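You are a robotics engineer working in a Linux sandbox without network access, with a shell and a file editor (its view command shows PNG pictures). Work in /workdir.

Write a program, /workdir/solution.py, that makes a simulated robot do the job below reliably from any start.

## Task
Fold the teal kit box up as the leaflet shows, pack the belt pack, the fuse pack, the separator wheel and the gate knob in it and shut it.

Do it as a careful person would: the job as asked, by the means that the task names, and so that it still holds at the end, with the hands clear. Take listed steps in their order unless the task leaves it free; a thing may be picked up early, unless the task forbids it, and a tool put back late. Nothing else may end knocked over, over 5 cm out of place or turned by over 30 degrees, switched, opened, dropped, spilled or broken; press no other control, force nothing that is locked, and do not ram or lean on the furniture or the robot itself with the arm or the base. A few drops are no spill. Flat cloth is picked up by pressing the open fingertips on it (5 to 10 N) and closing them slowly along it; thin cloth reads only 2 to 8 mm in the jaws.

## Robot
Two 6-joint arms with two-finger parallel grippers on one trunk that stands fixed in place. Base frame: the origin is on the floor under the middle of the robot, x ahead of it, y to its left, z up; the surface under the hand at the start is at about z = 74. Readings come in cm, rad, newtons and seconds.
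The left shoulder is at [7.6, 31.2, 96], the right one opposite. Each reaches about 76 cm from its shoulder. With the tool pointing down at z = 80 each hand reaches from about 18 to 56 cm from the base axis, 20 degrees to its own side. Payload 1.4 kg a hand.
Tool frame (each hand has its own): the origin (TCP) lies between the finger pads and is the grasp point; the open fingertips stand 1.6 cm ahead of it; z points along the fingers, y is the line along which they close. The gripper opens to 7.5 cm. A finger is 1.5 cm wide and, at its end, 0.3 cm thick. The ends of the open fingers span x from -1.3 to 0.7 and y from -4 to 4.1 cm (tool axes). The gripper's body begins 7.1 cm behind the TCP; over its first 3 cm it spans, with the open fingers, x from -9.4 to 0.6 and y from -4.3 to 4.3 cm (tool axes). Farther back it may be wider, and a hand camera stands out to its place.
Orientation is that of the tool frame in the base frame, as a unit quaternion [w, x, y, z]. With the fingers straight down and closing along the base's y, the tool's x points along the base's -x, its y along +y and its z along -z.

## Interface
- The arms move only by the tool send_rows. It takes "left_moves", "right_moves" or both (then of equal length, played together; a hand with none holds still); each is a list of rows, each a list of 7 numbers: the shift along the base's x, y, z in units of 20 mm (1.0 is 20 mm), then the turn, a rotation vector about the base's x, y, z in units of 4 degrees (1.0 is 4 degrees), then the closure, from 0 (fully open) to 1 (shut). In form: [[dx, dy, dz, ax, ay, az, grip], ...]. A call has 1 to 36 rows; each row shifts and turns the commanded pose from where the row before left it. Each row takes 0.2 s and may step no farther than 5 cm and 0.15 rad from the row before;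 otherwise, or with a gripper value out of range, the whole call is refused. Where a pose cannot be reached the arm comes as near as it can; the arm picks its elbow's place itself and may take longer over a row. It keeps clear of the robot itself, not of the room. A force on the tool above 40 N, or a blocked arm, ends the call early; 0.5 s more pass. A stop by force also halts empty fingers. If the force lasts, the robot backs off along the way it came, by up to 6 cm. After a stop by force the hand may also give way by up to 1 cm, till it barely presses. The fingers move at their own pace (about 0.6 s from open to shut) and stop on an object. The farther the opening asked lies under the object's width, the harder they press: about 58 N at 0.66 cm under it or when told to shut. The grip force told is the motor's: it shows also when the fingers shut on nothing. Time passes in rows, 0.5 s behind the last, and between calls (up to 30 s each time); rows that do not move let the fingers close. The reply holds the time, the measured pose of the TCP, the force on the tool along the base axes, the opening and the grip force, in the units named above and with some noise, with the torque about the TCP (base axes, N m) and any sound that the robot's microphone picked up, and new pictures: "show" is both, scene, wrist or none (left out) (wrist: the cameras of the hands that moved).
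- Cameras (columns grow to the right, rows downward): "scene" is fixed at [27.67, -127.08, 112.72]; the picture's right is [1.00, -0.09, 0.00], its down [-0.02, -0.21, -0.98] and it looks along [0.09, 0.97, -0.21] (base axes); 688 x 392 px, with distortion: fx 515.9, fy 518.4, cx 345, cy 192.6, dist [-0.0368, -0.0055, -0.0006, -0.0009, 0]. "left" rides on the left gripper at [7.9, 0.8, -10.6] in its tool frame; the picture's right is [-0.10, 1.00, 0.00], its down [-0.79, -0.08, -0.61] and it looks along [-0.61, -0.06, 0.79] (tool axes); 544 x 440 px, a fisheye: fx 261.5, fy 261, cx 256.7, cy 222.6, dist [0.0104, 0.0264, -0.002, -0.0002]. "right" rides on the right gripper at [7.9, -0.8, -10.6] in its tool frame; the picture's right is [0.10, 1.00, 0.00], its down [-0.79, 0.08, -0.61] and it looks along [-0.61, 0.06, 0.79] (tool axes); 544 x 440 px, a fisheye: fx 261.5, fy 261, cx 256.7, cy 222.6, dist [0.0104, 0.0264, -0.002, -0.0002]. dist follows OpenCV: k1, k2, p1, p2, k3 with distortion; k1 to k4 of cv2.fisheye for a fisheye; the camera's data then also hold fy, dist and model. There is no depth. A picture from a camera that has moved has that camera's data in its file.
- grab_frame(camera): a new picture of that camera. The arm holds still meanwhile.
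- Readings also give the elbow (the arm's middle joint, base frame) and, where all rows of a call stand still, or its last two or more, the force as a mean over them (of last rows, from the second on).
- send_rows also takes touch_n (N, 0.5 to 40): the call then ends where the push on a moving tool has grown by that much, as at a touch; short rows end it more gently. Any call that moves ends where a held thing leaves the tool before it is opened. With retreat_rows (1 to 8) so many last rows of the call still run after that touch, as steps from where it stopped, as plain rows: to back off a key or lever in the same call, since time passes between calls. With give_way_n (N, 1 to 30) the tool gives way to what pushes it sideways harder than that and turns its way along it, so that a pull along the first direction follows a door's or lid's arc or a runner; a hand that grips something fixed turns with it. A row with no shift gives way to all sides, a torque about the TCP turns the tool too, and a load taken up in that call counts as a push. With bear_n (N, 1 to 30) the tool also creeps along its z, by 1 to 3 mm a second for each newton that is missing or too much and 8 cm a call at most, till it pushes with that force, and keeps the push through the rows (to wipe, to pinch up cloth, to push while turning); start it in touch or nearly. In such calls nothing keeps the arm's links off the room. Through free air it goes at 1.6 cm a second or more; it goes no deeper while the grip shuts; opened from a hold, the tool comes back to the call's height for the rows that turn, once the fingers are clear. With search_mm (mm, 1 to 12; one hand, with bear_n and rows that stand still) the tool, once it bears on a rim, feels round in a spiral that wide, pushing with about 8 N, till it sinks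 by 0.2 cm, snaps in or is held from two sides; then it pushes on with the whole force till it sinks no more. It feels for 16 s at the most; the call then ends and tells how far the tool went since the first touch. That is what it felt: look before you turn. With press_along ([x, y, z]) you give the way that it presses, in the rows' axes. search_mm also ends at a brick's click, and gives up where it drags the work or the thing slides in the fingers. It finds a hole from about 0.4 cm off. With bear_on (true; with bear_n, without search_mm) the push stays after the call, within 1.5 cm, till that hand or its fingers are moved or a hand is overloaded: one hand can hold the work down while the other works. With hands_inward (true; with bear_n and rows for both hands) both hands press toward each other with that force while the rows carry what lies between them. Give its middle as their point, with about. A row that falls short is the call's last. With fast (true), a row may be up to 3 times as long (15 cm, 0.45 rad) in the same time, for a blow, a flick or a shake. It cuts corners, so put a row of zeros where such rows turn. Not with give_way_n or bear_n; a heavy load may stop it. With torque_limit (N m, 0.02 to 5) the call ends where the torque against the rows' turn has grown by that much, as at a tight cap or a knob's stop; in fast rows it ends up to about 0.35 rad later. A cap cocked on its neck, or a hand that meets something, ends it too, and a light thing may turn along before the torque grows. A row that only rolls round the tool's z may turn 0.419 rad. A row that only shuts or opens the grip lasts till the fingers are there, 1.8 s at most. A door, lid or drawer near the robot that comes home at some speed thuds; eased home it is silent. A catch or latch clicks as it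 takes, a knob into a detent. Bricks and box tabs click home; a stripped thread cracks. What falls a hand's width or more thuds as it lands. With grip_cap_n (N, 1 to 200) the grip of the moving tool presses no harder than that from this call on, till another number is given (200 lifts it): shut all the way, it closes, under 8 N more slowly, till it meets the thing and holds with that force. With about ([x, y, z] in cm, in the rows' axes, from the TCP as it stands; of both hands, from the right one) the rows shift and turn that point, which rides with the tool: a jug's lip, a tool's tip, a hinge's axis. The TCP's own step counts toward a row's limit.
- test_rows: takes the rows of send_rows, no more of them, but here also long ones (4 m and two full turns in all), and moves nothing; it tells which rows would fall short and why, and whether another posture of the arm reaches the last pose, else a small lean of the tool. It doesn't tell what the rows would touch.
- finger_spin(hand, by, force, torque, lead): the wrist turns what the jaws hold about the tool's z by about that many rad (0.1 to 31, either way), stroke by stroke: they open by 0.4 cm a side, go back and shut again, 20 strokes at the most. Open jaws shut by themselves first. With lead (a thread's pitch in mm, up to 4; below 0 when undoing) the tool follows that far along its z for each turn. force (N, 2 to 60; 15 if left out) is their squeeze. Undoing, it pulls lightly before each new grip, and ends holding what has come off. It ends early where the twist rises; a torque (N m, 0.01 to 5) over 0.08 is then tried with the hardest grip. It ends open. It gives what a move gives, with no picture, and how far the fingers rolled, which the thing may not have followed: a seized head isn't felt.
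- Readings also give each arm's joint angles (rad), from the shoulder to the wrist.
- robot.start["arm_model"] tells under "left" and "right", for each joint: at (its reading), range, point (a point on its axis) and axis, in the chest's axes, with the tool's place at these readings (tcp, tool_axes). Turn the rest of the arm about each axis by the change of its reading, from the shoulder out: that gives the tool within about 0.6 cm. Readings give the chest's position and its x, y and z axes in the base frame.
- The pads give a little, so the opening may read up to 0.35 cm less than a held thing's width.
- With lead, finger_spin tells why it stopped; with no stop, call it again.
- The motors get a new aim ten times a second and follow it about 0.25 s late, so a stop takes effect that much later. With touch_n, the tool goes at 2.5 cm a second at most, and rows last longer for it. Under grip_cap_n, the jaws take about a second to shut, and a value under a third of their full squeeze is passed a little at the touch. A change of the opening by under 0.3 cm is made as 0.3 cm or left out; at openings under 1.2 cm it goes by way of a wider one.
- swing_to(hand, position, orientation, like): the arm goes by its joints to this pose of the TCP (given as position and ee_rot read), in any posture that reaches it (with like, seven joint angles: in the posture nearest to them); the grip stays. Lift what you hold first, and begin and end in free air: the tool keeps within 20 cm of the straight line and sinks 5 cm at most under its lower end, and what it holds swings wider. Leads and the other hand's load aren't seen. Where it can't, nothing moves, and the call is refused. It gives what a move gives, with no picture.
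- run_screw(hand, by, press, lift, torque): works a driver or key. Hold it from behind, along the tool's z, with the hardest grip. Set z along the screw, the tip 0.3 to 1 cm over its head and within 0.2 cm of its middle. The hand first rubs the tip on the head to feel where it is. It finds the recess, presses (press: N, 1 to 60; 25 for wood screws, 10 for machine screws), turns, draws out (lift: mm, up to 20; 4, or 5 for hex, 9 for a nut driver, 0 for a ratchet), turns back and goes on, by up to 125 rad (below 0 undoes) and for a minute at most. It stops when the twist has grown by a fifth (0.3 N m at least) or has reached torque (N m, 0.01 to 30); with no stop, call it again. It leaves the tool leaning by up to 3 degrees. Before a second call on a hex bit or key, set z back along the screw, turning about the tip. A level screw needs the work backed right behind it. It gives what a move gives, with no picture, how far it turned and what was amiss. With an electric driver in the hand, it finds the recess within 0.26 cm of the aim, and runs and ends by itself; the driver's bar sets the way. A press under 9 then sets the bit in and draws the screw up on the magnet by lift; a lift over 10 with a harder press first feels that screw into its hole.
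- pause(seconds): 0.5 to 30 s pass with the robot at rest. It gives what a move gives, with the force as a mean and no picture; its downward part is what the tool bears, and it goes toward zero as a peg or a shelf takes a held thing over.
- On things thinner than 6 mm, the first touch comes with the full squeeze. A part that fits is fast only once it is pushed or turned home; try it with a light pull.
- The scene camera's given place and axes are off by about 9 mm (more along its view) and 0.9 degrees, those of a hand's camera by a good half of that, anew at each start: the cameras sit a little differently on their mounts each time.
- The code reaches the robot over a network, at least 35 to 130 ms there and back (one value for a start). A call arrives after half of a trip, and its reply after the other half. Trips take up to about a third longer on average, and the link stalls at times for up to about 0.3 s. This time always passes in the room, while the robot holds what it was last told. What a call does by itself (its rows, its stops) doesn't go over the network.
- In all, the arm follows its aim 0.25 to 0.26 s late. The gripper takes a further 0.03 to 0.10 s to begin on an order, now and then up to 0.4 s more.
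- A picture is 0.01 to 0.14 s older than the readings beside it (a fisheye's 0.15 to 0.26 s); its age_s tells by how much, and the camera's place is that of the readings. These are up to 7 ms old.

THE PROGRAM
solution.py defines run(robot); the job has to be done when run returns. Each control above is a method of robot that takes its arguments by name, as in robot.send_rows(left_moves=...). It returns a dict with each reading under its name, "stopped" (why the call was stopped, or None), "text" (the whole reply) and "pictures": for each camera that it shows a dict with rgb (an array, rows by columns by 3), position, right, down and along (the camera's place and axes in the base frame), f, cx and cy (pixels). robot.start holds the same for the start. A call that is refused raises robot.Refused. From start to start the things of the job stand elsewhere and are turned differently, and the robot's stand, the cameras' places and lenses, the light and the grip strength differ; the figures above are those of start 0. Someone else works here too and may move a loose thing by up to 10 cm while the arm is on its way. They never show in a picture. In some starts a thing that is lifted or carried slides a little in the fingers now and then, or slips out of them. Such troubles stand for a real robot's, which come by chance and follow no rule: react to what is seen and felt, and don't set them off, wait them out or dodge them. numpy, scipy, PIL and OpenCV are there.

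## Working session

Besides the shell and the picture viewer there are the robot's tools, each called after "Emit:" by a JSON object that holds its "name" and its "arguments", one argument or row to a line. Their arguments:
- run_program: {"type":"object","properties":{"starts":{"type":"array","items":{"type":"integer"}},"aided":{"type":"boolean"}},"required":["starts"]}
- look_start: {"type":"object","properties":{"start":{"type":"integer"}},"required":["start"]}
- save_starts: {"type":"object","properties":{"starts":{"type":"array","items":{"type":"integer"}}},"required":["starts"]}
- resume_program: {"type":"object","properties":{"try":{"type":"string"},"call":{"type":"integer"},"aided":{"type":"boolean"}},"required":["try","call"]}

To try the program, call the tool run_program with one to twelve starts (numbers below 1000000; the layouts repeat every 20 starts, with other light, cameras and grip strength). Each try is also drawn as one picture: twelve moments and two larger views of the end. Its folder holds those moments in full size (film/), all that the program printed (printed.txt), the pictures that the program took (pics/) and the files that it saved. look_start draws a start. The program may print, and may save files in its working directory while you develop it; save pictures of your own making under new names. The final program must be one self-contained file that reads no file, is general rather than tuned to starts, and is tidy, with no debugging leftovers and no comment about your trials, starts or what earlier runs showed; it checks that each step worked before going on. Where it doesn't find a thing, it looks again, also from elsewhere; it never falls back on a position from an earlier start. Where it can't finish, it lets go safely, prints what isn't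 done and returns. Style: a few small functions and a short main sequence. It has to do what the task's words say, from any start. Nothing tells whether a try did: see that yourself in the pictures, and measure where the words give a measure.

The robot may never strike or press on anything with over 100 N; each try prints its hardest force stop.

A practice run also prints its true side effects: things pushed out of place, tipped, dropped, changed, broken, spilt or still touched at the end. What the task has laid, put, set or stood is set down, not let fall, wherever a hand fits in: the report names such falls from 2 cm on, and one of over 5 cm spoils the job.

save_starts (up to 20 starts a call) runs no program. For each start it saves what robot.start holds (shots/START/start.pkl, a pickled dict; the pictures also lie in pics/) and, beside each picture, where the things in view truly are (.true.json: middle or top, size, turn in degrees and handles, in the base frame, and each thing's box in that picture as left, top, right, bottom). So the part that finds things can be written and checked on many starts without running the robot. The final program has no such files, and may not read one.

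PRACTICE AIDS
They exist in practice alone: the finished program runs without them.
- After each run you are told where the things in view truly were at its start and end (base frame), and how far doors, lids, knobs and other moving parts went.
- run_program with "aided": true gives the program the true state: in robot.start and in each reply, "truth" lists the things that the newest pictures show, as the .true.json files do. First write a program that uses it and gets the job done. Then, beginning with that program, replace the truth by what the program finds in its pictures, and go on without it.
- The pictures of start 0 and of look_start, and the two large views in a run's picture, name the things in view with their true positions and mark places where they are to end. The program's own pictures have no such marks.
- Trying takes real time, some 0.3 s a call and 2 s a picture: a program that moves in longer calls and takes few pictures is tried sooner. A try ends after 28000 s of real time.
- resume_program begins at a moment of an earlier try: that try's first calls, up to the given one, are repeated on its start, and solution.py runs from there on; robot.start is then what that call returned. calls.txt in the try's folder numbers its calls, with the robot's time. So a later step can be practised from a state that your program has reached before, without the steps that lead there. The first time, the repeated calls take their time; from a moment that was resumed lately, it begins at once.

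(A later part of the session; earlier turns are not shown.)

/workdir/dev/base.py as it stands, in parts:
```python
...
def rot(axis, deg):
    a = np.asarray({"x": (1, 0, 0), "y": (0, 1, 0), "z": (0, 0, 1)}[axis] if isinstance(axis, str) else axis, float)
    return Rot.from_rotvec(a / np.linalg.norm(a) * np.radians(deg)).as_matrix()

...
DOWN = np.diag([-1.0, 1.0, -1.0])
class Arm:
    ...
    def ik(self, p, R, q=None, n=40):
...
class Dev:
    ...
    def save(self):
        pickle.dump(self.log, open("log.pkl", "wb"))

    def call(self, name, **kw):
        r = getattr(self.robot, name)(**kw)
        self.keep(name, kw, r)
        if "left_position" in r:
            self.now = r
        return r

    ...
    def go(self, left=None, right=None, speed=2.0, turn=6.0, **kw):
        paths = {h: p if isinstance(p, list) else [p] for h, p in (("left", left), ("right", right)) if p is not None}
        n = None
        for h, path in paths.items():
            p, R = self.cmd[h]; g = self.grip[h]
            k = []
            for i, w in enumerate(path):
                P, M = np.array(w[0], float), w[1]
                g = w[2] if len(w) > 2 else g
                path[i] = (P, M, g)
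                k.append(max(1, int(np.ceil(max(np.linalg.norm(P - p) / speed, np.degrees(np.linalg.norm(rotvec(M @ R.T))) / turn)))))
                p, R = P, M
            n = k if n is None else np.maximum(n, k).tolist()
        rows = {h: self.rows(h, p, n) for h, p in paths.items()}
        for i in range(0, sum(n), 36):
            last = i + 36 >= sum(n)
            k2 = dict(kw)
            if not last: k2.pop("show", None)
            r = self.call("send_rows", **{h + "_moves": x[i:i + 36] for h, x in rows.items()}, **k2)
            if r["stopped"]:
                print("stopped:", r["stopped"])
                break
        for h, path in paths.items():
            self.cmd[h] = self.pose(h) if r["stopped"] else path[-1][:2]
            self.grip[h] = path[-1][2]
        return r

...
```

```bash
cd /workdir; ls -R runs/002_start2 | head -70; cat runs/002_start2/calls.txt | cut -c1-250; head -45 runs/002_start2/printed.txt | cut -c1-400; cat > dev/lg.py <<'EOF'
import pickle, glob, sys
def rundir(n):
    return glob.glob('/workdir/runs/%03d_*' % int(n))[0]
def load(n):
    return pickle.load(open(glob.glob(rundir(n) + '/**/log.pkl', recursive=True)[0], 'rb'))
EOF
cd dev; python3 -c "
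from lg import *
L=load(2)
for n,kw,r in L[15:17]: print(n, r['text'][:900])
"
```

```text
runs/002_start2:
calls.txt
film
film.png
log.pkl
pics
printed.txt
solution.py

runs/002_start2/film:
00_0s.png
01_2s.png
02_7s.png
03_12s.png
04_14s.png
05_17s.png
06_18s.png
07_22s.png
08_26s.png
09_27s.png
10_31s.png
11_31s.png

runs/002_start2/pics:
000_left.json
000_left.png
000_right.json
000_right.png
000_scene.json
000_scene.png
001_left.json
001_left.png
001_right.json
001_right.png
001_scene.json
001_scene.png
016_right.json
016_right.png
017_left.json
017_left.png
017_right.json
017_right.png
017_scene.json
017_scene.png
018_left.json
018_left.png
018_right.json
018_right.png
018_scene.json
018_scene.png
019_right.json
019_right.png
019_scene.json
019_scene.png
020_right.json
020_right.png
020_scene.json
020_scene.png
021_left.json
021_left.png
021_scene.json
021_scene.png
022_left.json
022_left.png
022_right.json
022_right.png
022_scene.json
022_scene.png
023_left.json
023_left.png
1 1.9 s send_rows
2 2.7 s send_rows
3 3.6 s send_rows
4 4.5 s send_rows
5 5.4 s send_rows
6 6.2 s send_rows
7 7.1 s send_rows
8 8.0 s send_rows
9 8.8 s send_rows
10 9.7 s send_rows
11 10.5 s send_rows
12 11.4 s send_rows
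13 12.2 s send_rows
14 12.4 s grab_frame
15 13.7 s send_rows
16 16.6 s send_rows
17 18.3 s send_rows
18 21.7 s send_rows
19 25.8 s send_rows
20 27.3 s send_rows
21 30.8 s send_rows
a left p [36.15 20.18 95.95] err [ 0.15  0.18 -0.05] rot [ 0.11 -0.11 -0.8 ] F [3.4, -0.1, -0.3] w 7.5
a right p [ 35.84 -10.13  96.16] err [-0.16 -0.13  0.16] rot [-0.46 -0.23 -0.57] F [-4.3, -2.3, -1.7] w 7.5
time_s: 1.9
left_position: [36.15, 20.18, 95.95]
left_ee_rot: [0.001, 0.007, 1.0, 0.001]
left_force: [3.4, -0.1, -0.3]
left_ft_torque: [0.03, -0.04, -0.02]
left_grip_width: 7.5
left_finger_force: 0.1
left_joint angles: [0.279, 0.335, 0.0, 1.513, 1.292, 1.573, 0.265]
left_elbow: [16.3, 27.0, 120.89]
right_position: [35.84, -10.13, 96.16]
right_ee_rot: [0.002, 0.005, 1.0, -0.004]
right_force: [-4.3, -2.3, -1.7]
right_ft_torque: [-0.04, 0.07, -0.03]
right_grip_width: 7.5
right_finger_force: 0.0
right_joint angles: [0.529, 0.487, 0.0, 1.288, 1.367, 1.58, 0.539]
right_elbow: [18.4, -22.82, 119.3]
left joints allow a turn about the tool's z of: [2.443, -1.745]
right joints allow a turn about the tool's z of: [1.571, -2.618]
chest position: [-0.01, -0.0, 96.01]
chest axes: [[1.0, 0.0, 0.0], [0.0, 1.0, 0.0], [0.0, 0.0, 1.0]]
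dict_keys(['stopped', 'text', 'time_s', 'left_position', 'left_ee_rot', 'left_force', 'left_ft_torque', 'left_grip_width', 'left_finger_force', 'left_joint angles', 'left_elbow', 'right_position', 'right_ee_rot', 'right_force', 'right_ft_torque', 'right_grip_width', 'right_finger_force', 'right_joint angles', 'right_elbow', "left joints allow a turn about the tool's z of", "right joints allow a tu
same left p [36.12 20.18 95.96] err [ 0.12  0.18 -0.04] rot [ 0.11  0.   -0.69] F [2.6, 0.1, -0.9] w 7.5
same right p [ 35.94 -10.12  96.14] err [-0.06 -0.12  0.14] rot [-0.34 -0.23 -0.34] F [-5.5, -4.1, -1.6] w 7.5
same left p [36.12 20.18 95.96] err [ 0.12  0.18 -0.04] rot [ 0.11  0.   -0.69] F [2.2, -0.2, -0.4] w 7.5
same right p [ 35.94 -10.12  96.14] err [-0.06 -0.12  0.14] rot [-0.34 -0.23 -0.34] F [-4.9, -2.7, -1.0] w 7.5
step 0.2 left p [36.12 20.18 95.97] err [ 0.12  0.18 -0.03] rot [ 0.11 -0.11 -0.69] F [3.1, -0.1, -1.1] w 7.5
step 0.2 right p [36.36 -9.86 96.26] err [ 0.16 -0.06  0.06] rot [-0.23 -0.69 -0.34] F [-5.6, -3.1, -2.3] w 7.5
step 0.4 left p [36.12 20.17 95.97] err [ 0.12  0.17 -0.03] rot [ 0.11 -0.11 -0.69] F [2.3, 0.6, -0.6] w 7.5
step 0.4 right p [36.6  -9.65 96.51] err [ 0.2  -0.05  0.11] rot [-0.11 -0.8  -0.34] F [-6.6, -3.7, -1.3] w 7.5
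step 0.6 left p [36.12 20.17 95.98] err [ 0.12  0.17 -0.02] rot [ 0.11 -0.11 -0.69] F [2.2, -0.3, -0.3] w 7.5
step 0.6 right p [36.85 -9.41 96.73] err [ 0.25 -0.01  0.13] rot [-0.11 -0.8  -0.23] F [-4.9, -1.8, -2.3] w 7.5
step 0.8 left p [36.12 20.17 95.98] err [ 0.12  0.17 -0.02] rot [ 0.11 -0.11 -0.69] F [3.3, -0.5, 0.0] w 7.5
step 0.8 right p [37.06 -9.22 96.91] err [ 0.26 -0.02  0.11] rot [-0.11 -0.8  -0.11] F [-6.0, -3.4, -1.8] w 7.5
step 1.0 left p [36.12 20.17 95.98] err [ 0.12  0.17 -0.02] rot [ 0.11 -0.11 -0.69] F [3.1, -0.3, -0.4] w 7.5
step 1.0 right p [37.23 -8.99 97.08] err [0.23 0.01 0.08] rot [-0.11 -0.8   0.11] F [-5.5, -3.3, -1.8] w 7.5
step 0.8 left p [36.12 20.17 95.99] err [ 0.12  0.17 -0.01] rot [ 0.11 -0.11 -0.69] F [2.2, 0.3, -1.1] w 7.5
step 0.8 right p [36.8  -9.3  96.63] err [ 0.   -0.1  -0.17] rot [-0.69  0.34  0.  ] F [6.2, 4.2, 1.2] w 7.5
step 0.6 left p [36.12 20.17 95.99] err [ 0.12  0.17 -0.01] rot [ 0.11 -0.11 -0.69] F [2.5, -0.8, -0.2] w 7.5
step 0.6 right p [36.53 -9.51 96.47] err [-0.07 -0.11 -0.13] rot [-0.8   0.34 -0.11] F [5.4, 3.1, 1.0] w 7.5
step 0.4 left p [36.12 20.17 96.  ] err [0.12 0.17 0.  ] rot [ 0.11 -0.11 -0.69] F [2.3, 0.0, -1.3] w 7.5
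step 0.4 right p [36.33 -9.72 96.3 ] err [-0.07 -0.12 -0.1 ] rot [-0.8   0.34 -0.23] F [6.0, 3.8, 0.3] w 7.5
step 0.2 left p [36.12 20.16 96.  ] err [0.12 0.16 0.  ] rot [ 0.11 -0.11 -0.69] F [1.9, 0.2, -1.1] w 7.5
send_rows time_s: 13.7
left_position: [35.15, 17.57, 99.92]
left_ee_rot: [0.004, 0.005, 1.0, -0.001]
left_force: [-0.5, 1.1, -2.7]
left_ft_torque: [0.0, -0.01, -0.04]
left_grip_width: 7.5
left_finger_force: 0.0
left_joint angles: [0.356, 0.332, 0.0, 1.36, 1.443, 1.573, 0.346]
left_elbow: [15.89, 26.3, 121.0]
right_position: [36.72, -6.31, 99.08]
right_ee_rot: [0.023, -0.006, 1.0, 0.01]
right_force: [-6.9, -4.2, -4.3]
right_ft_torque: [0.14, -0.22, 0.07]
right_grip_width: 7.5
right_finger_force: 0.1
right_joint angles: [0.597, 0.583, 0.0, 1.019, 1.491, 1.58, 0.585]
right_elbow: [19.72, -20.71, 118.01]
right hand out of reach, approached as far as the arm can: row 3 (row 3: joint 4 at its end (1 is at the shoulder); short by 1.2 cm and 0.0 rad)
left joints allow a turn about the tool's z of: [2.443, -1.745]
right joints allow a turn about the tool's z of: [1.396, -0.175]
chest position: [-0.01, -0.0
send_rows time_s: 16.6
left_position: [34.75, 37.42, 96.26]
left_ee_rot: [-0.003, -0.01, 1.0, 0.005]
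left_force: [-1.2, 0.3, 1.0]
left_ft_torque: [0.0, 0.05, 0.08]
left_grip_width: 7.5
left_finger_force: 0.1
left_joint angles: [-0.218, 0.265, 0.0, 1.593, 1.286, 1.581, -0.199]
left_elbow: [14.72, 31.91, 121.49]
right_position: [39.25, -9.89, 98.47]
right_ee_rot: [0.483, -0.003, 0.875, -0.002]
right_force: [3.1, 2.4, 1.5]
right_ft_torque: [0.01, 0.08, 0.01]
right_grip_width: 7.5
right_finger_force: 0.0
right_joint angles: [0.752, -0.096, 0.0, 2.162, 0.215, 2.187, 0.454]
right_elbow: [5.61, -30.4, 122.28]
left joints allow a turn about the tool's z of: [1.92, -2.443]
right joints allow a turn about the tool's z of: [1.571, -2.618]
chest position: [-0.01, -0.0, 96.01]
chest axes: [[1.0, 0.0, 0.0], [0.0, 1.0, 0.0], [0.0, 0.0, 1.0]]
```

View /workdir/runs/002_start2/film.png

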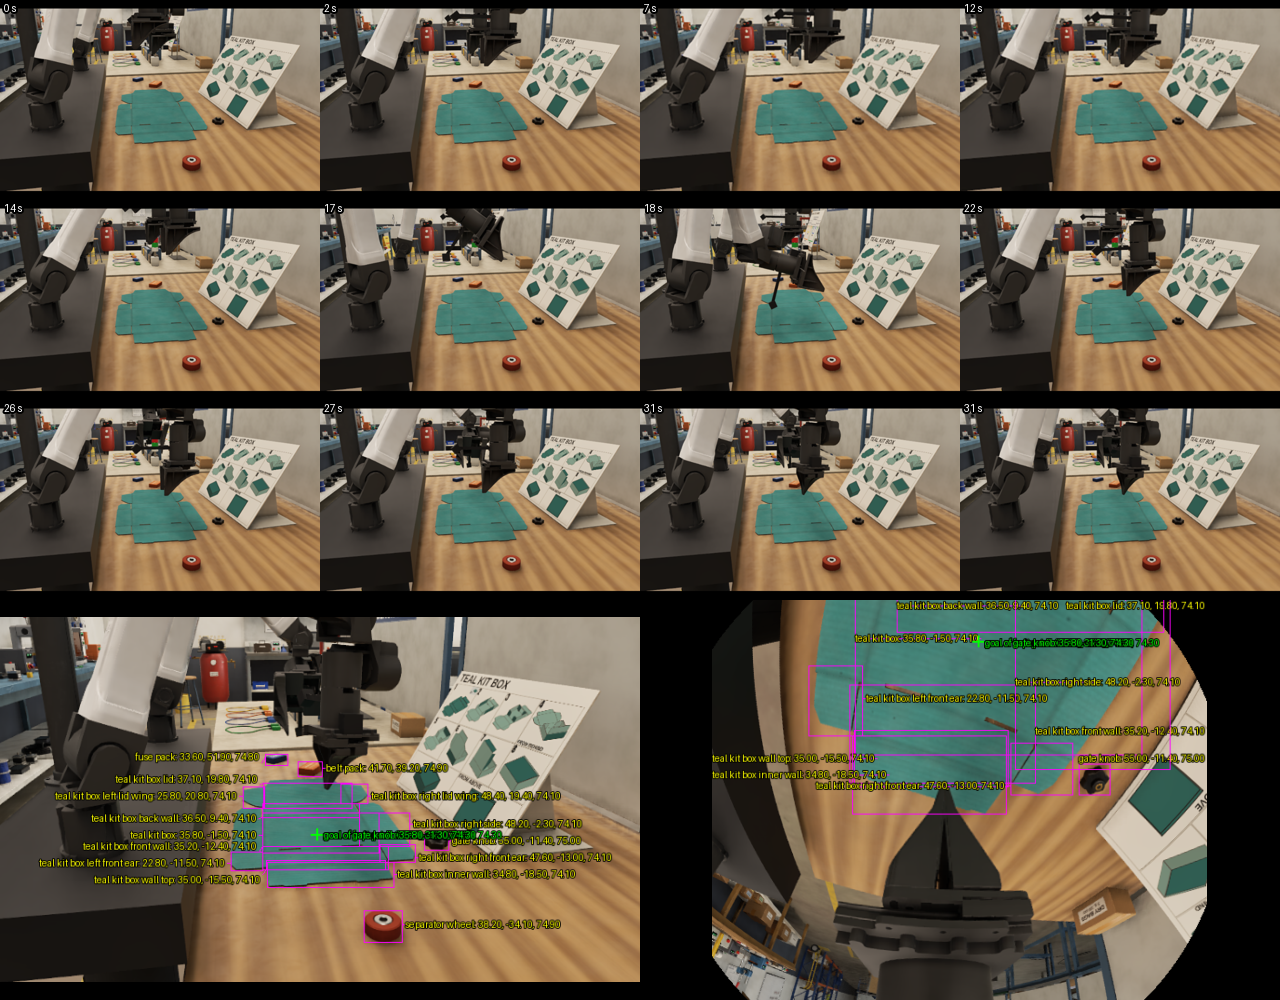

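```bash
cd /workdir; cat > dev/mont.py <<'EOF'
import sys, cv2, numpy as np
def mont(ims, cols, out, scale=1.0, gamma=1.0, labels=None):
    ims=[cv2.imread(i) if isinstance(i,str) else i for i in ims]
    H=max(i.shape[0] for i in ims); W=max(i.shape[1] for i in ims)
    o=[]
    for k,i in enumerate(ims):
        c=np.zeros((H,W,3),np.uint8); c[:i.shape[0],:i.shape[1]]=i
        c=(255*(c/255.)**gamma).astype(np.uint8)
        c=cv2.resize(c,None,fx=scale,fy=scale,interpolation=cv2.INTER_CUBIC if scale>1 else cv2.INTER_AREA)
        if labels: cv2.putText(c,str(labels[k]),(4,16),0,0.5,(0,0,0),3); cv2.putText(c,str(labels[k]),(4,16),0,0.5,(0,255,255),1)
        o.append(c)
    while len(o)%cols: o.append(o[0]*0)
    cv2.imwrite(out,np.vstack([np.hstack(o[r:r+cols]) for r in range(0,len(o),cols)]))
EOF
cd dev; python3 -c "
from mont import *
p='../runs/002_start2/pics/'
mont([p+x+'.png' for x in ['018_right','019_right','020_right','021_left','022_left','023_left']],3,'../pics/a.png',1.15,0.7)"
```

```text
(no output)
```

View /workdir/pics/a.png

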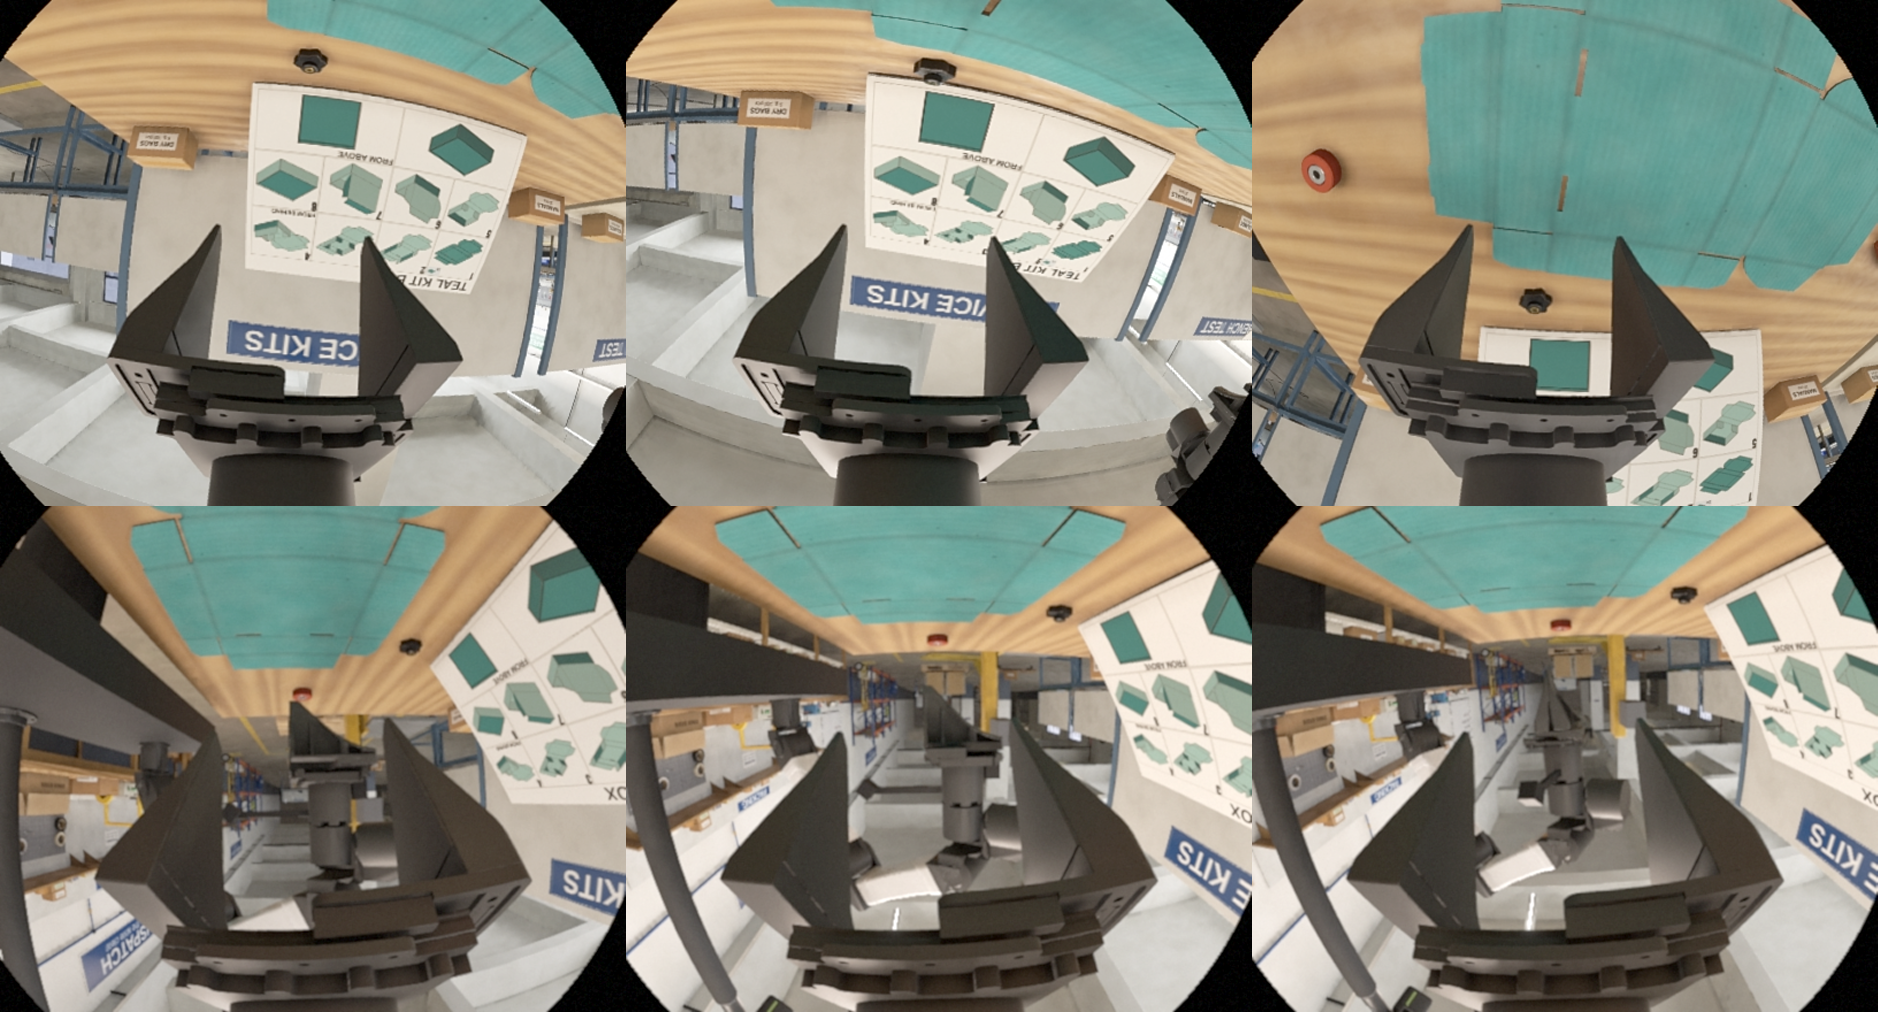

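```bash
cd /workdir; cat > dev/cam.py <<'EOF'
import numpy as np, cv2, json, pickle
def cam_pose(pic):
    R=np.array([pic['right'],pic['down'],pic['along']],float).T
    u,_,vt=np.linalg.svd(R)
    return np.array(pic['position'],float), u@vt
def project_c(pic, X):
    d=pic['dist']
    if pic['model']=='fisheye':
        r=np.hypot(X[...,0],X[...,1])+1e-9
        t=np.arctan2(r,X[...,2]); t2=t*t
        s=t*(1+t2*(d[0]+t2*(d[1]+t2*(d[2]+t2*d[3]))))/r
        x,y=X[...,0]*s,X[...,1]*s
    else:
        z=np.maximum(X[...,2],1e-3)
        a,b=X[...,0]/z,X[...,1]/z; r2=np.minimum(a*a+b*b,2)
        k=1+r2*(d[0]+r2*(d[1]+r2*d[4]))
        x=a*k+2*d[2]*a*b+d[3]*(r2+2*a*a); y=b*k+d[2]*(r2+2*b*b)+2*d[3]*a*b
    return np.stack([pic['f']*x+pic['cx'],pic['fy']*y+pic['cy']],-1)
def project(pic,X,pose=None):
    p,R=pose or cam_pose(pic)
    return project_c(pic,(np.asarray(X,float)-p)@R)
def truth(s):
    d={}
    for c in ['scene','left','right']:
        for t in json.load(open(f'/workdir/shots/{s}/pics/000_{c}.true.json'))['things']:
            d[t['name']]=t
    return d
def start(s): return pickle.load(open(f'/workdir/shots/{s}/start.pkl','rb'))
def rectify(pic,c,yaw,pose=None,res=20,ur=(-19,19),vr=(-24,37),z=74.27):
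    u=np.arange(ur[0],ur[1],1/res); v=np.arange(vr[0],vr[1],1/res)
    V,U=np.meshgrid(v,u)
    a=np.radians(yaw)
    X=np.stack([c[0]+U*np.cos(a)-V*np.sin(a),c[1]+U*np.sin(a)+V*np.cos(a),U*0+z],-1)
    px=project(pic,X,pose).astype(np.float32)
    return cv2.remap(pic['rgb'][...,::-1].copy(),px[...,0],px[...,1],cv2.INTER_CUBIC)
EOF
cd dev; python3 -c "
from cam import *; from mont import *
ims=[]
for s,c in [(1,'right'),(1,'left'),(18,'right'),(2,'left')]:
    b=truth(s)['teal kit box']
    im=rectify(start(s)['pictures'][c],b['centre'],b['yaw'],res=15)
    for u in (-15.2,-9.65,9.65,15.2): cv2.line(im,(0,int((u+19)*15)),(2000,int((u+19)*15)),(0,0,255))
    for v in (-19.76,-13.66,-8.17,8.17,13.66,28.96,33.6): cv2.line(im,(int((v+24)*15),0),(int((v+24)*15),2000),(0,0,255))
    ims.append(im)
mont(ims,2,'../pics/a.png')"
```

```text
(no output)
```

View /workdir/pics/a.png

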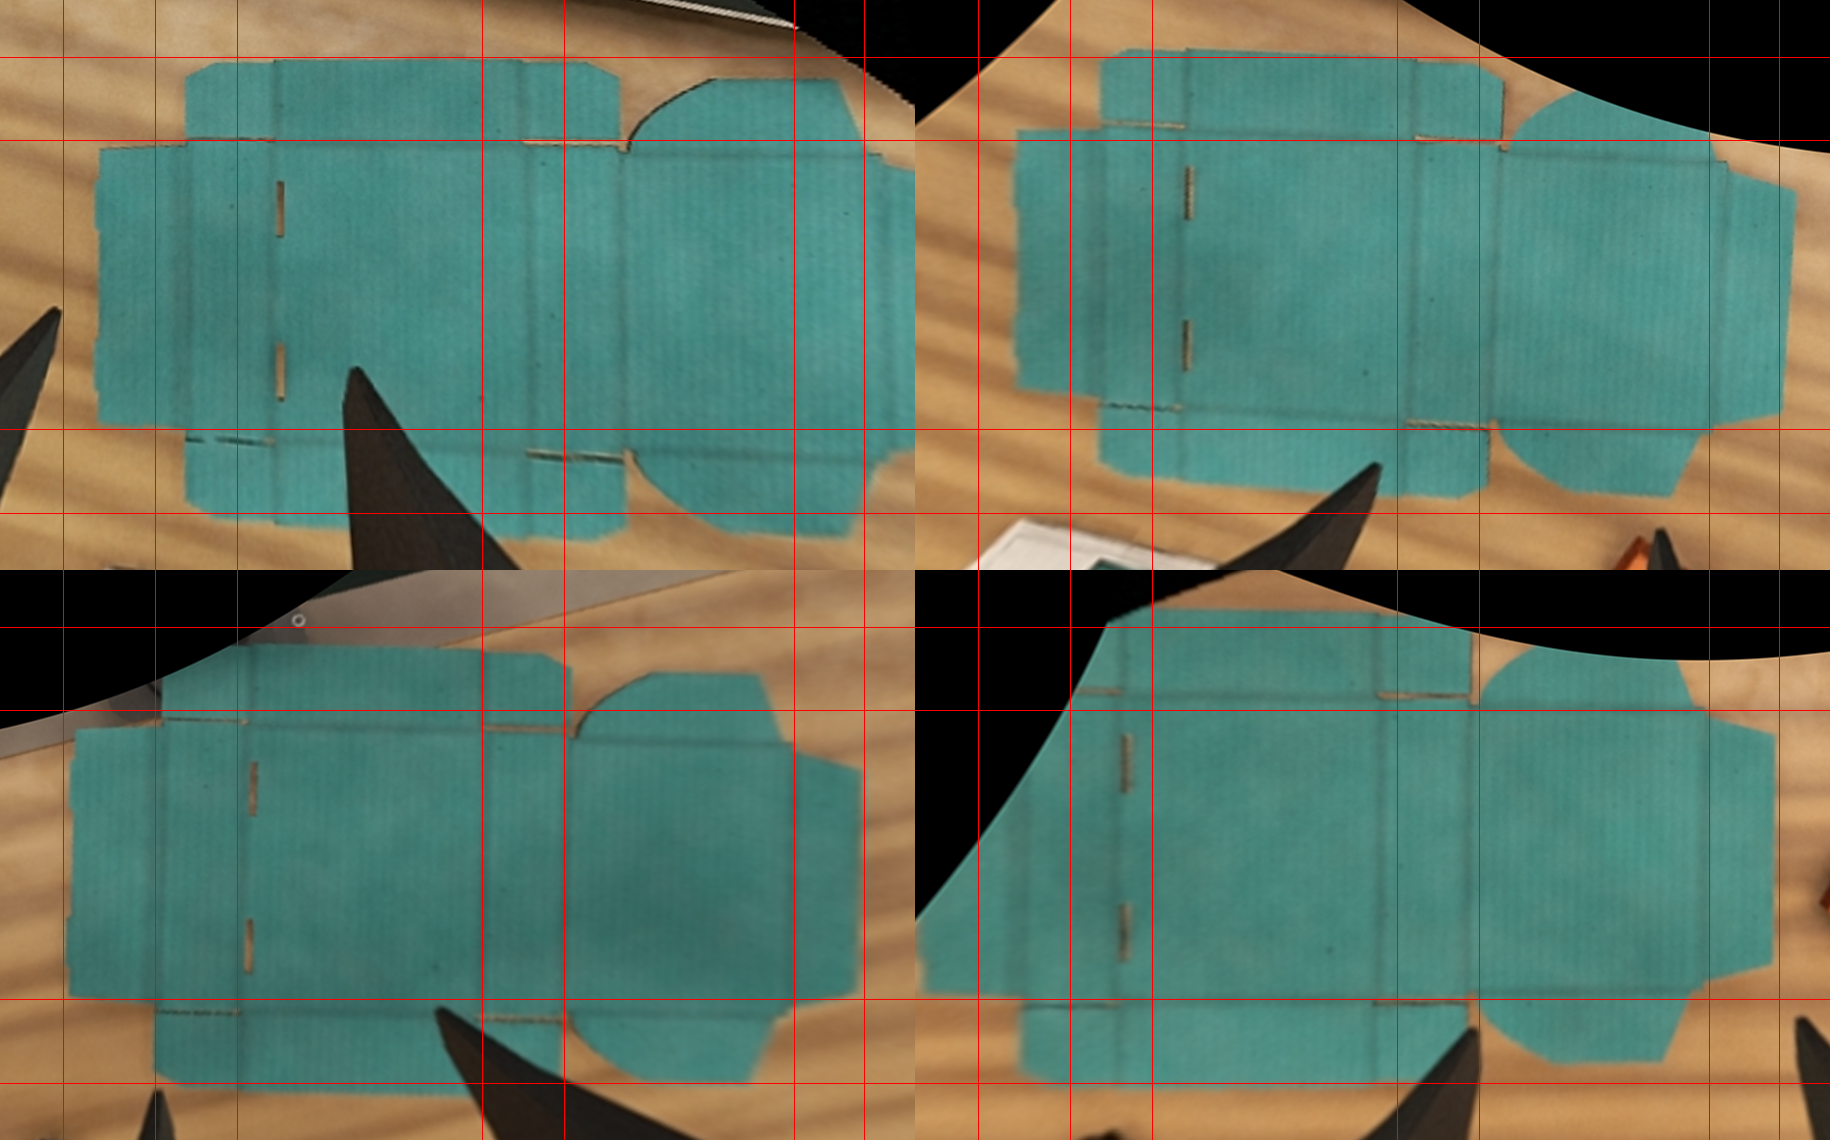

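```bash
cd /workdir/dev; cat > outline.py <<'EOF'
from cam import *; from mont import *
from scipy.optimize import least_squares
from scipy.spatial.transform import Rotation as Rot
from scipy.ndimage import map_coordinates
import sys
half=[(0,-19.6),(3.4,-19.6),(3.5,-19.85),(6.9,-19.85),(7.0,-19.6),(9.15,-19.6),(9.2,-13.7),(14.0,-13.7),(15.0,-11.7),(15.0,-7.8),(15.15,-7.8),(15.15,7.8),(15.0,7.8),(15.0,11.7),(14,13.7),(9.5,13.7),(9.4,14),(11,15.4),(12.4,17.2),(13.5,19.3),(13.5,26.5),(9.24,28.3),(9.24,28.96),(8.7,28.96),(7.5,33.6),(0,33.6)]
poly=np.array(half+[(-u,v) for u,v in half[::-1]])
pts=[];nor=[]
for a,b in zip(poly,np.roll(poly,-1,0)):
    L=np.linalg.norm(b-a)
    if L<1: continue
    n=int(L/0.4)
    for t in (np.arange(n)+.5)/n:
        pts.append(a+(b-a)*t); nor.append(np.array([(b-a)[1],-(b-a)[0]])/L)
pts=np.array(pts);nor=np.array(nor)
def teal(rgb):
    f=rgb.astype(np.float32)
    return (f[...,1]-f[...,0])/(f.sum(-1)+30)
def fit(pic,b):
    a=np.radians(b['yaw']); Rb=Rot.from_euler('z',a).as_matrix(); c=np.array([*b['centre'][:2],74.2])
    X=np.c_[pts,pts[:,0]*0]@Rb.T+c; X2=np.c_[pts+nor*.1,pts[:,0]*0]@Rb.T+c
    T=cv2.GaussianBlur(teal(pic['rgb']),(0,0),0.7); V=pic['rgb'].max(-1).astype(np.float32)
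    p0,R0=cam_pose(pic)
    pose=lambda x:(p0+x[:3],Rot.from_rotvec(x[3:]/50).as_matrix()@R0)
    x=np.zeros(6)
    for w in (40,30,20,12,8,5,4,4):
        px=project(pic,X,pose(x)); n=project(pic,X2,pose(x))-px; n/=np.linalg.norm(n,axis=1)[:,None]
        s=np.arange(-w-3,w+3.1,.5)
        S=px[:,None]+n[:,None]*s[None,:,None]
        t=map_coordinates(T,[S[...,1],S[...,0]],order=1,cval=0); v=map_coordinates(V,[S[...,1],S[...,0]],order=1,cval=0)
        g=(t[:,4:-8]-t[:,8:-4]); ok=(t[:,:-12]>.06)&(t[:,12:]<-.03)&(v[:,12:]>80)
        g=g*ok; k=g.argmax(1); good=g.max(1)>.06
        tgt=px+n*s[6:-6][k][:,None]
        f=lambda x:np.r_[((project(pic,X,pose(x))-tgt)*n).sum(1)[good],x*(.3 if w<10 else 3)]
        r=least_squares(f,x,loss='soft_l1',f_scale=max(.5,w/8)); x=r.x
    return pose(x),x,good.sum(),np.median(np.abs(r.fun))
ims=[]
for s in range(20):
  for c in ('left','right'):
    b=truth(s)['teal kit box']; pic=start(s)['pictures'][c]
    pose,x,n,e=fit(pic,b)
    print(s,c,np.round(x[:3],2),np.round(np.degrees(x[3:]/50),1),n,round(e,2))
    if n>200 and e<.7:
        im=rectify(pic,b['centre'],b['yaw'],pose,res=30,z=74.2).astype(np.float32)
        im[im.max(-1)<60]=np.nan
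        im/=np.nanmedian(im[400:700,600:900],axis=(0,1))/np.array([130,140,70])
        ims.append(im.astype(np.float16))
ims=np.array(ims)
m=np.concatenate([np.nanmedian(ims[:,i:i+60].astype(np.float32),0) for i in range(0,ims.shape[1],60)])
np.save('median.npy',m)
m=np.nan_to_num(m).clip(0,255).astype(np.uint8)
cv2.polylines(m,[np.int32(np.c_[poly[:,1]+24,poly[:,0]+19]*30)],True,(0,0,255))
for u in (-9.65,9.65): cv2.line(m,(0,int((u+19)*30)),(2000,int((u+19)*30)),(255,0,255))
for v in (-14.34,-13.66,-8.17,8.17,13.66,28.96): cv2.line(m,(int((v+24)*30),0),(int((v+24)*30),500),(255,0,255))
cv2.imwrite('../pics/a.png',m)
EOF
python3 outline.py 2>&1 | grep -v Warn
```

```text
0 left [-1.78 -0.04 -1.4 ] [-1.1 -1.8 -1.6] 171 0.41
0 right [ 0.61 -0.22 -1.1 ] [-0.4 -0.3  4.8] 231 0.5
1 left [-2.   -0.49 -0.16] [-1.1 -2.8  2.9] 357 0.49
1 right [ 0.46  0.21 -0.06] [-4.   0.3 -0.2] 368 0.49
2 left [ 1.11 -0.31 -0.81] [1.4 0.9 0.6] 269 0.5
2 right [0.01 0.47 0.75] [-4.4  0.9 -1.8] 371 0.48
3 left [ 0.5  -0.05 -0.09] [ 3.9 -0.3  2.7] 302 0.49
3 right [ 0.42 -0.13  1.69] [-1.4  3.7 -0.7] 311 0.46
4 left [ 0.47  0.63 -0.65] [ 0.7 -0.7 -1. ] 335 0.48
4 right [0.67 0.57 0.24] [ 0.4  2.1 -2.5] 357 0.48
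5 left [-1.   -0.85 -1.13] [-0.8 -3.6 -0.1] 335 0.47
5 right [ 0.    0.43 -0.1 ] [ 1.5  2.1 -1.4] 348 0.48
6 left [-0.68  0.35 -0.56] [-1.9 -3.6 -0.7] 331 0.51
6 right [-0.24 -0.34 -0.93] [-0.3 -1.5  5.1] 268 0.43
7 left [-0.82 -0.69 -0.09] [ 0.  -1.8  1.2] 342 0.49
7 right [-0.85 -0.25 -0.19] [ 0.6 -0.7  0.9] 354 0.49
8 left [-0.64 -0.1  -0.62] [-1.9 -2.9 -0.4] 356 0.5
8 right [-0.23  0.34 -0.46] [-0.2 -1.  -3.4] 323 0.05
9 left [ 0.49  0.2  -1.24] [-1.1 -4.1 -3.3] 340 0.49
9 right [-0.43  0.2  -0.49] [ 2.7 -1.8 -0.4] 354 0.49
10 left [ 1.6  -1.34 -0.72] [-5.1  2.8  2.2] 277 0.44
10 right [-0.16  0.67 -0.31] [-1.1 -1.1 -2.9] 351 0.49
11 left [ 0.41 -0.02  0.11] [-0.1  2.7  3. ] 294 0.5
11 right [0.   0.21 0.76] [-1.6  1.6 -1.6] 298 0.45
12 left [ 0.38  0.2  -0.5 ] [-0.7 -1.8  2.6] 299 0.5
12 right [0.4  0.34 0.03] [-2.7  0.6 -0.5] 315 0.04
13 left [-0.39 -1.18 -0.47] [-3.2 -2.   1.8] 302 0.4
13 right [-0.52 -0.26  0.28] [ 1.1 -0.1  0.2] 316 0.46
14 left [ 0.64  0.8  -1.31] [ 0.7 -0.7 -1.9] 335 0.48
14 right [ 0.4  -0.56  0.5 ] [2.9 0.9 1.4] 354 0.49
15 left [-0.35 -0.46  0.47] [-0.3  2.2 -2.1] 315 0.45
15 right [ 0.06  0.36 -0.31] [-0.3 -1.4 -0.5] 353 0.49
16 left [-1.26  1.7   0.44] [ 1.7 -3.  -4.3] 208 0.67
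16 right [ 0.61 -0.43  0.43] [-2.4  2.1  3. ] 326 0.05
17 left [-0.62  0.53 -1.69] [-2.6  0.6 -0.7] 216 0.28
17 right [1.01 0.68 0.17] [-2.   2.   2.3] 344 0.5
18 left [-0.39  0.8   0.53] [ 2.2 -0.4 -0. ] 311 0.5
18 right [-0.84 -0.12  0.43] [-0.1  0.   1.4] 342 0.45
19 left [-0.21  0.1   0.53] [ 1.2  2.9 -0.2] 319 0.42
19 right [-0.16  0.31 -0.29] [-1.8  1.8 -0.2] 352 0.45
```

View /workdir/pics/a.png

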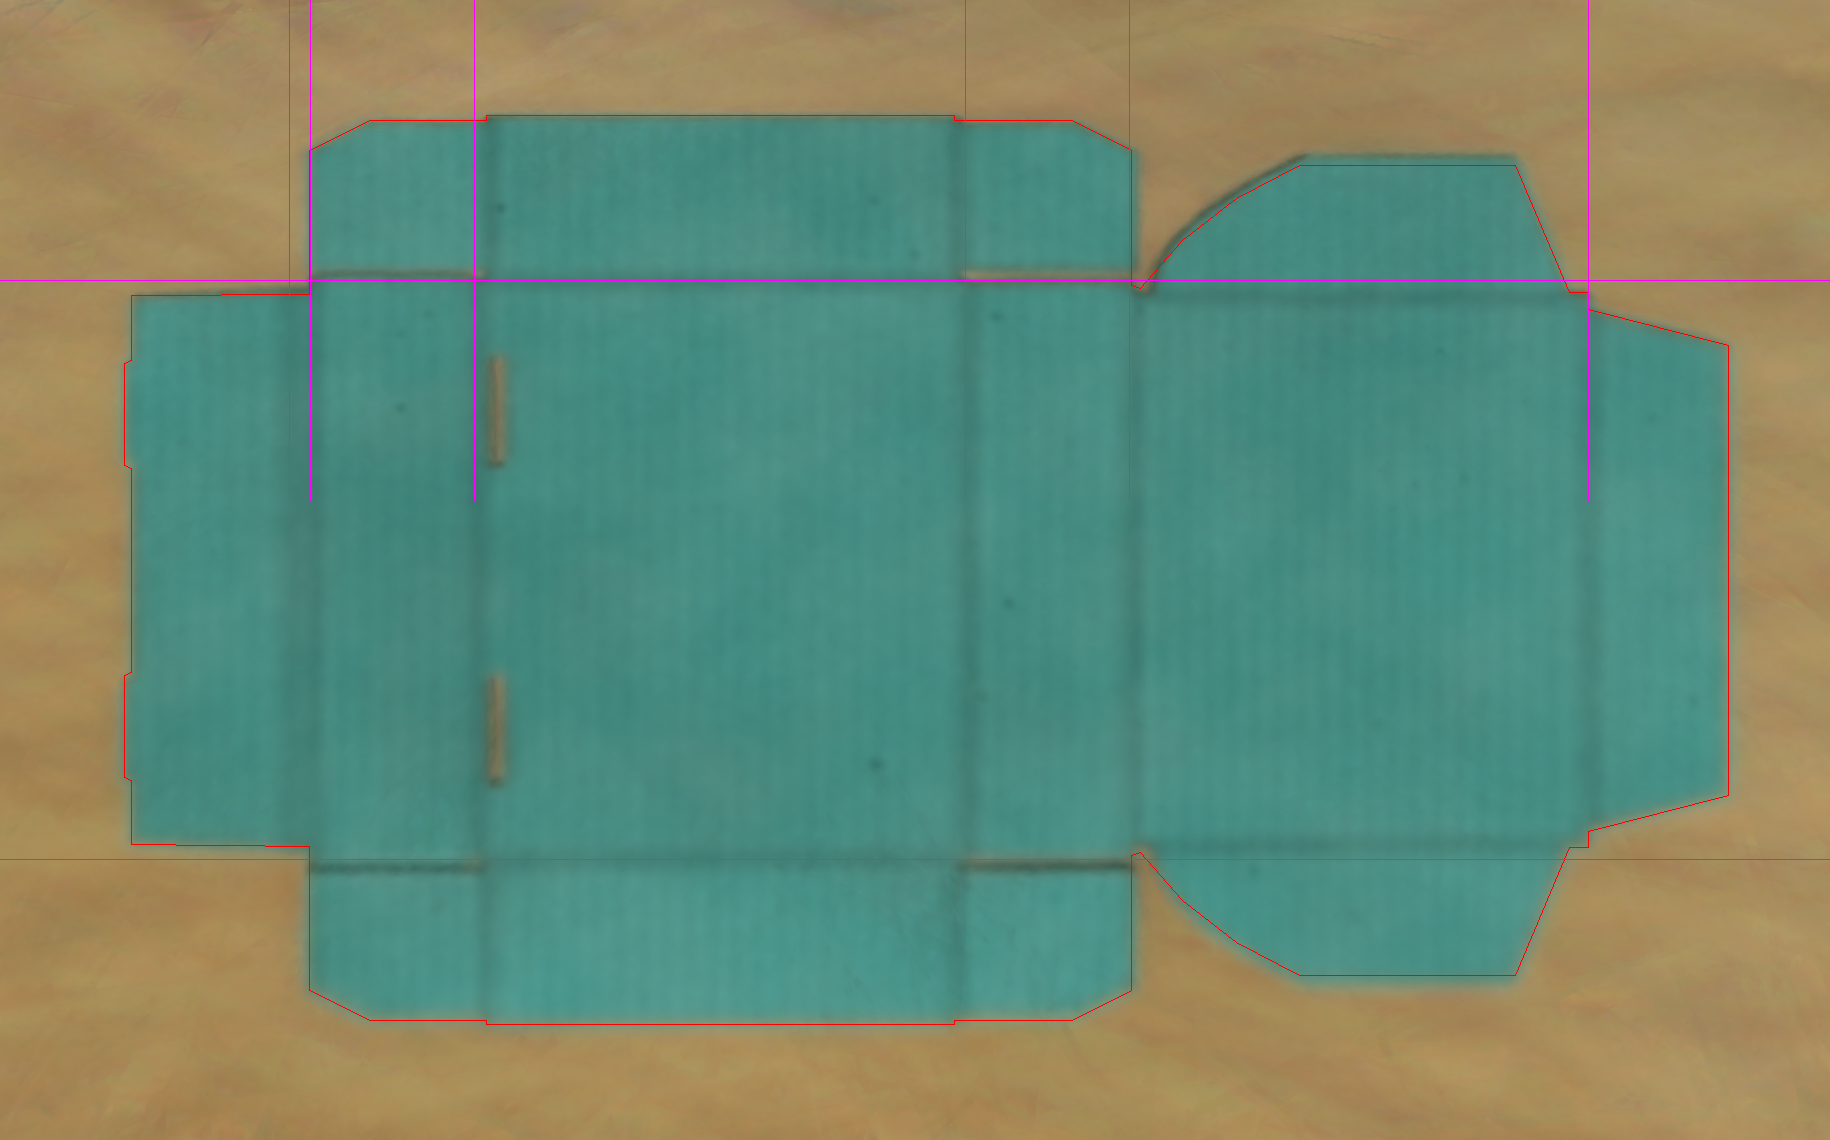

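```bash
cd /workdir; python3 - <<'EOF'
s=open('dev/base.py').read()
s=s.replace('''            if r["stopped"]:
                print("stopped:", r["stopped"])
                break
''','''            cut = r["stopped"] or [x for x in r["text"].split("\\n") if "row " in x]
            if cut:
                print("cut:", cut)
                break
''').replace('''self.pose(h) if r["stopped"] else''','''self.pose(h) if cut else''')
open('dev/base.py','w').write(s)
EOF
cat > dev/e2.py <<'EOF'

def run(robot):
    d = Dev(robot)
    rng = np.random.default_rng(1)
    b = [t for t in robot.start["truth"] if t["name"] == "teal kit box"][0] if not isinstance(robot.start["truth"], dict) else None
    c, Rb = np.array(b["centre"]), rot("z", b["yaw"])
    park = {"left": ([30, 45, 94], DOWN), "right": ([30, -45, 94], DOWN)}
    try:
        d.go(**park)
        for h, s in (("left", 1), ("right", -1)):
            arm = Arm(robot.start, h)
            q = arm.ik(*park[h])[0]
            k = 0
            while k < 22:
                p = c + Rb @ [rng.uniform(-10, 12), rng.uniform(-12, 16) + s * 4, rng.uniform(6, 22)]
                R = rot([np.cos(a := rng.uniform(0, 6.3)), np.sin(a), 0], rng.uniform(0, 35)) @ rot("z", -s * rng.uniform(-50, 110)) @ DOWN
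                Q, e = arm.ik(p, R, q)
                if e > 0.1 or np.min(np.abs(Q[:, None] - arm.range)) < 0.1 or (p + R @ [11, 0, -10.6])[0] < 22 or (p + R @ [11, 0, -10.6])[2] < 82:
                    continue
                k += 1
                d.go(**{h: (p, R, float(k % 3 == 0))}, speed=3, turn=8)
                d.call("pause", seconds=0.5)
                d.call("grab_frame", camera=h)
            d.go(**{h: (*park[h], 0)}, speed=3, turn=8)
    finally:
        d.save()
EOF
cat dev/base.py dev/e2.py > solution.py; cd dev; python3 -c "
from lg import *
L=load(2); print(type(L[1][2]['truth']), str(L[1][2]['truth'])[:300]); print(L[14][2]['pictures']['right']['age_s'], L[14][2]['taken'])"
```

```text
<class 'list'> [{'name': 'teal kit box', 'centre': [35.8, -1.5, 74.1], 'size': [19.3, 16.3, 0.3], 'yaw': -3.0, 'tilt': 0, 'foot_top_z': [74.0, 74.3]}, {'name': 'belt pack', 'centre': [41.7, 39.2, 74.9], 'size': [7.5, 4.5, 1.8], 'yaw': 58.0, 'tilt': 0, 'foot_top_z': [74.0, 75.8]}, {'name': 'teal kit box inside', 't
0.18 
```

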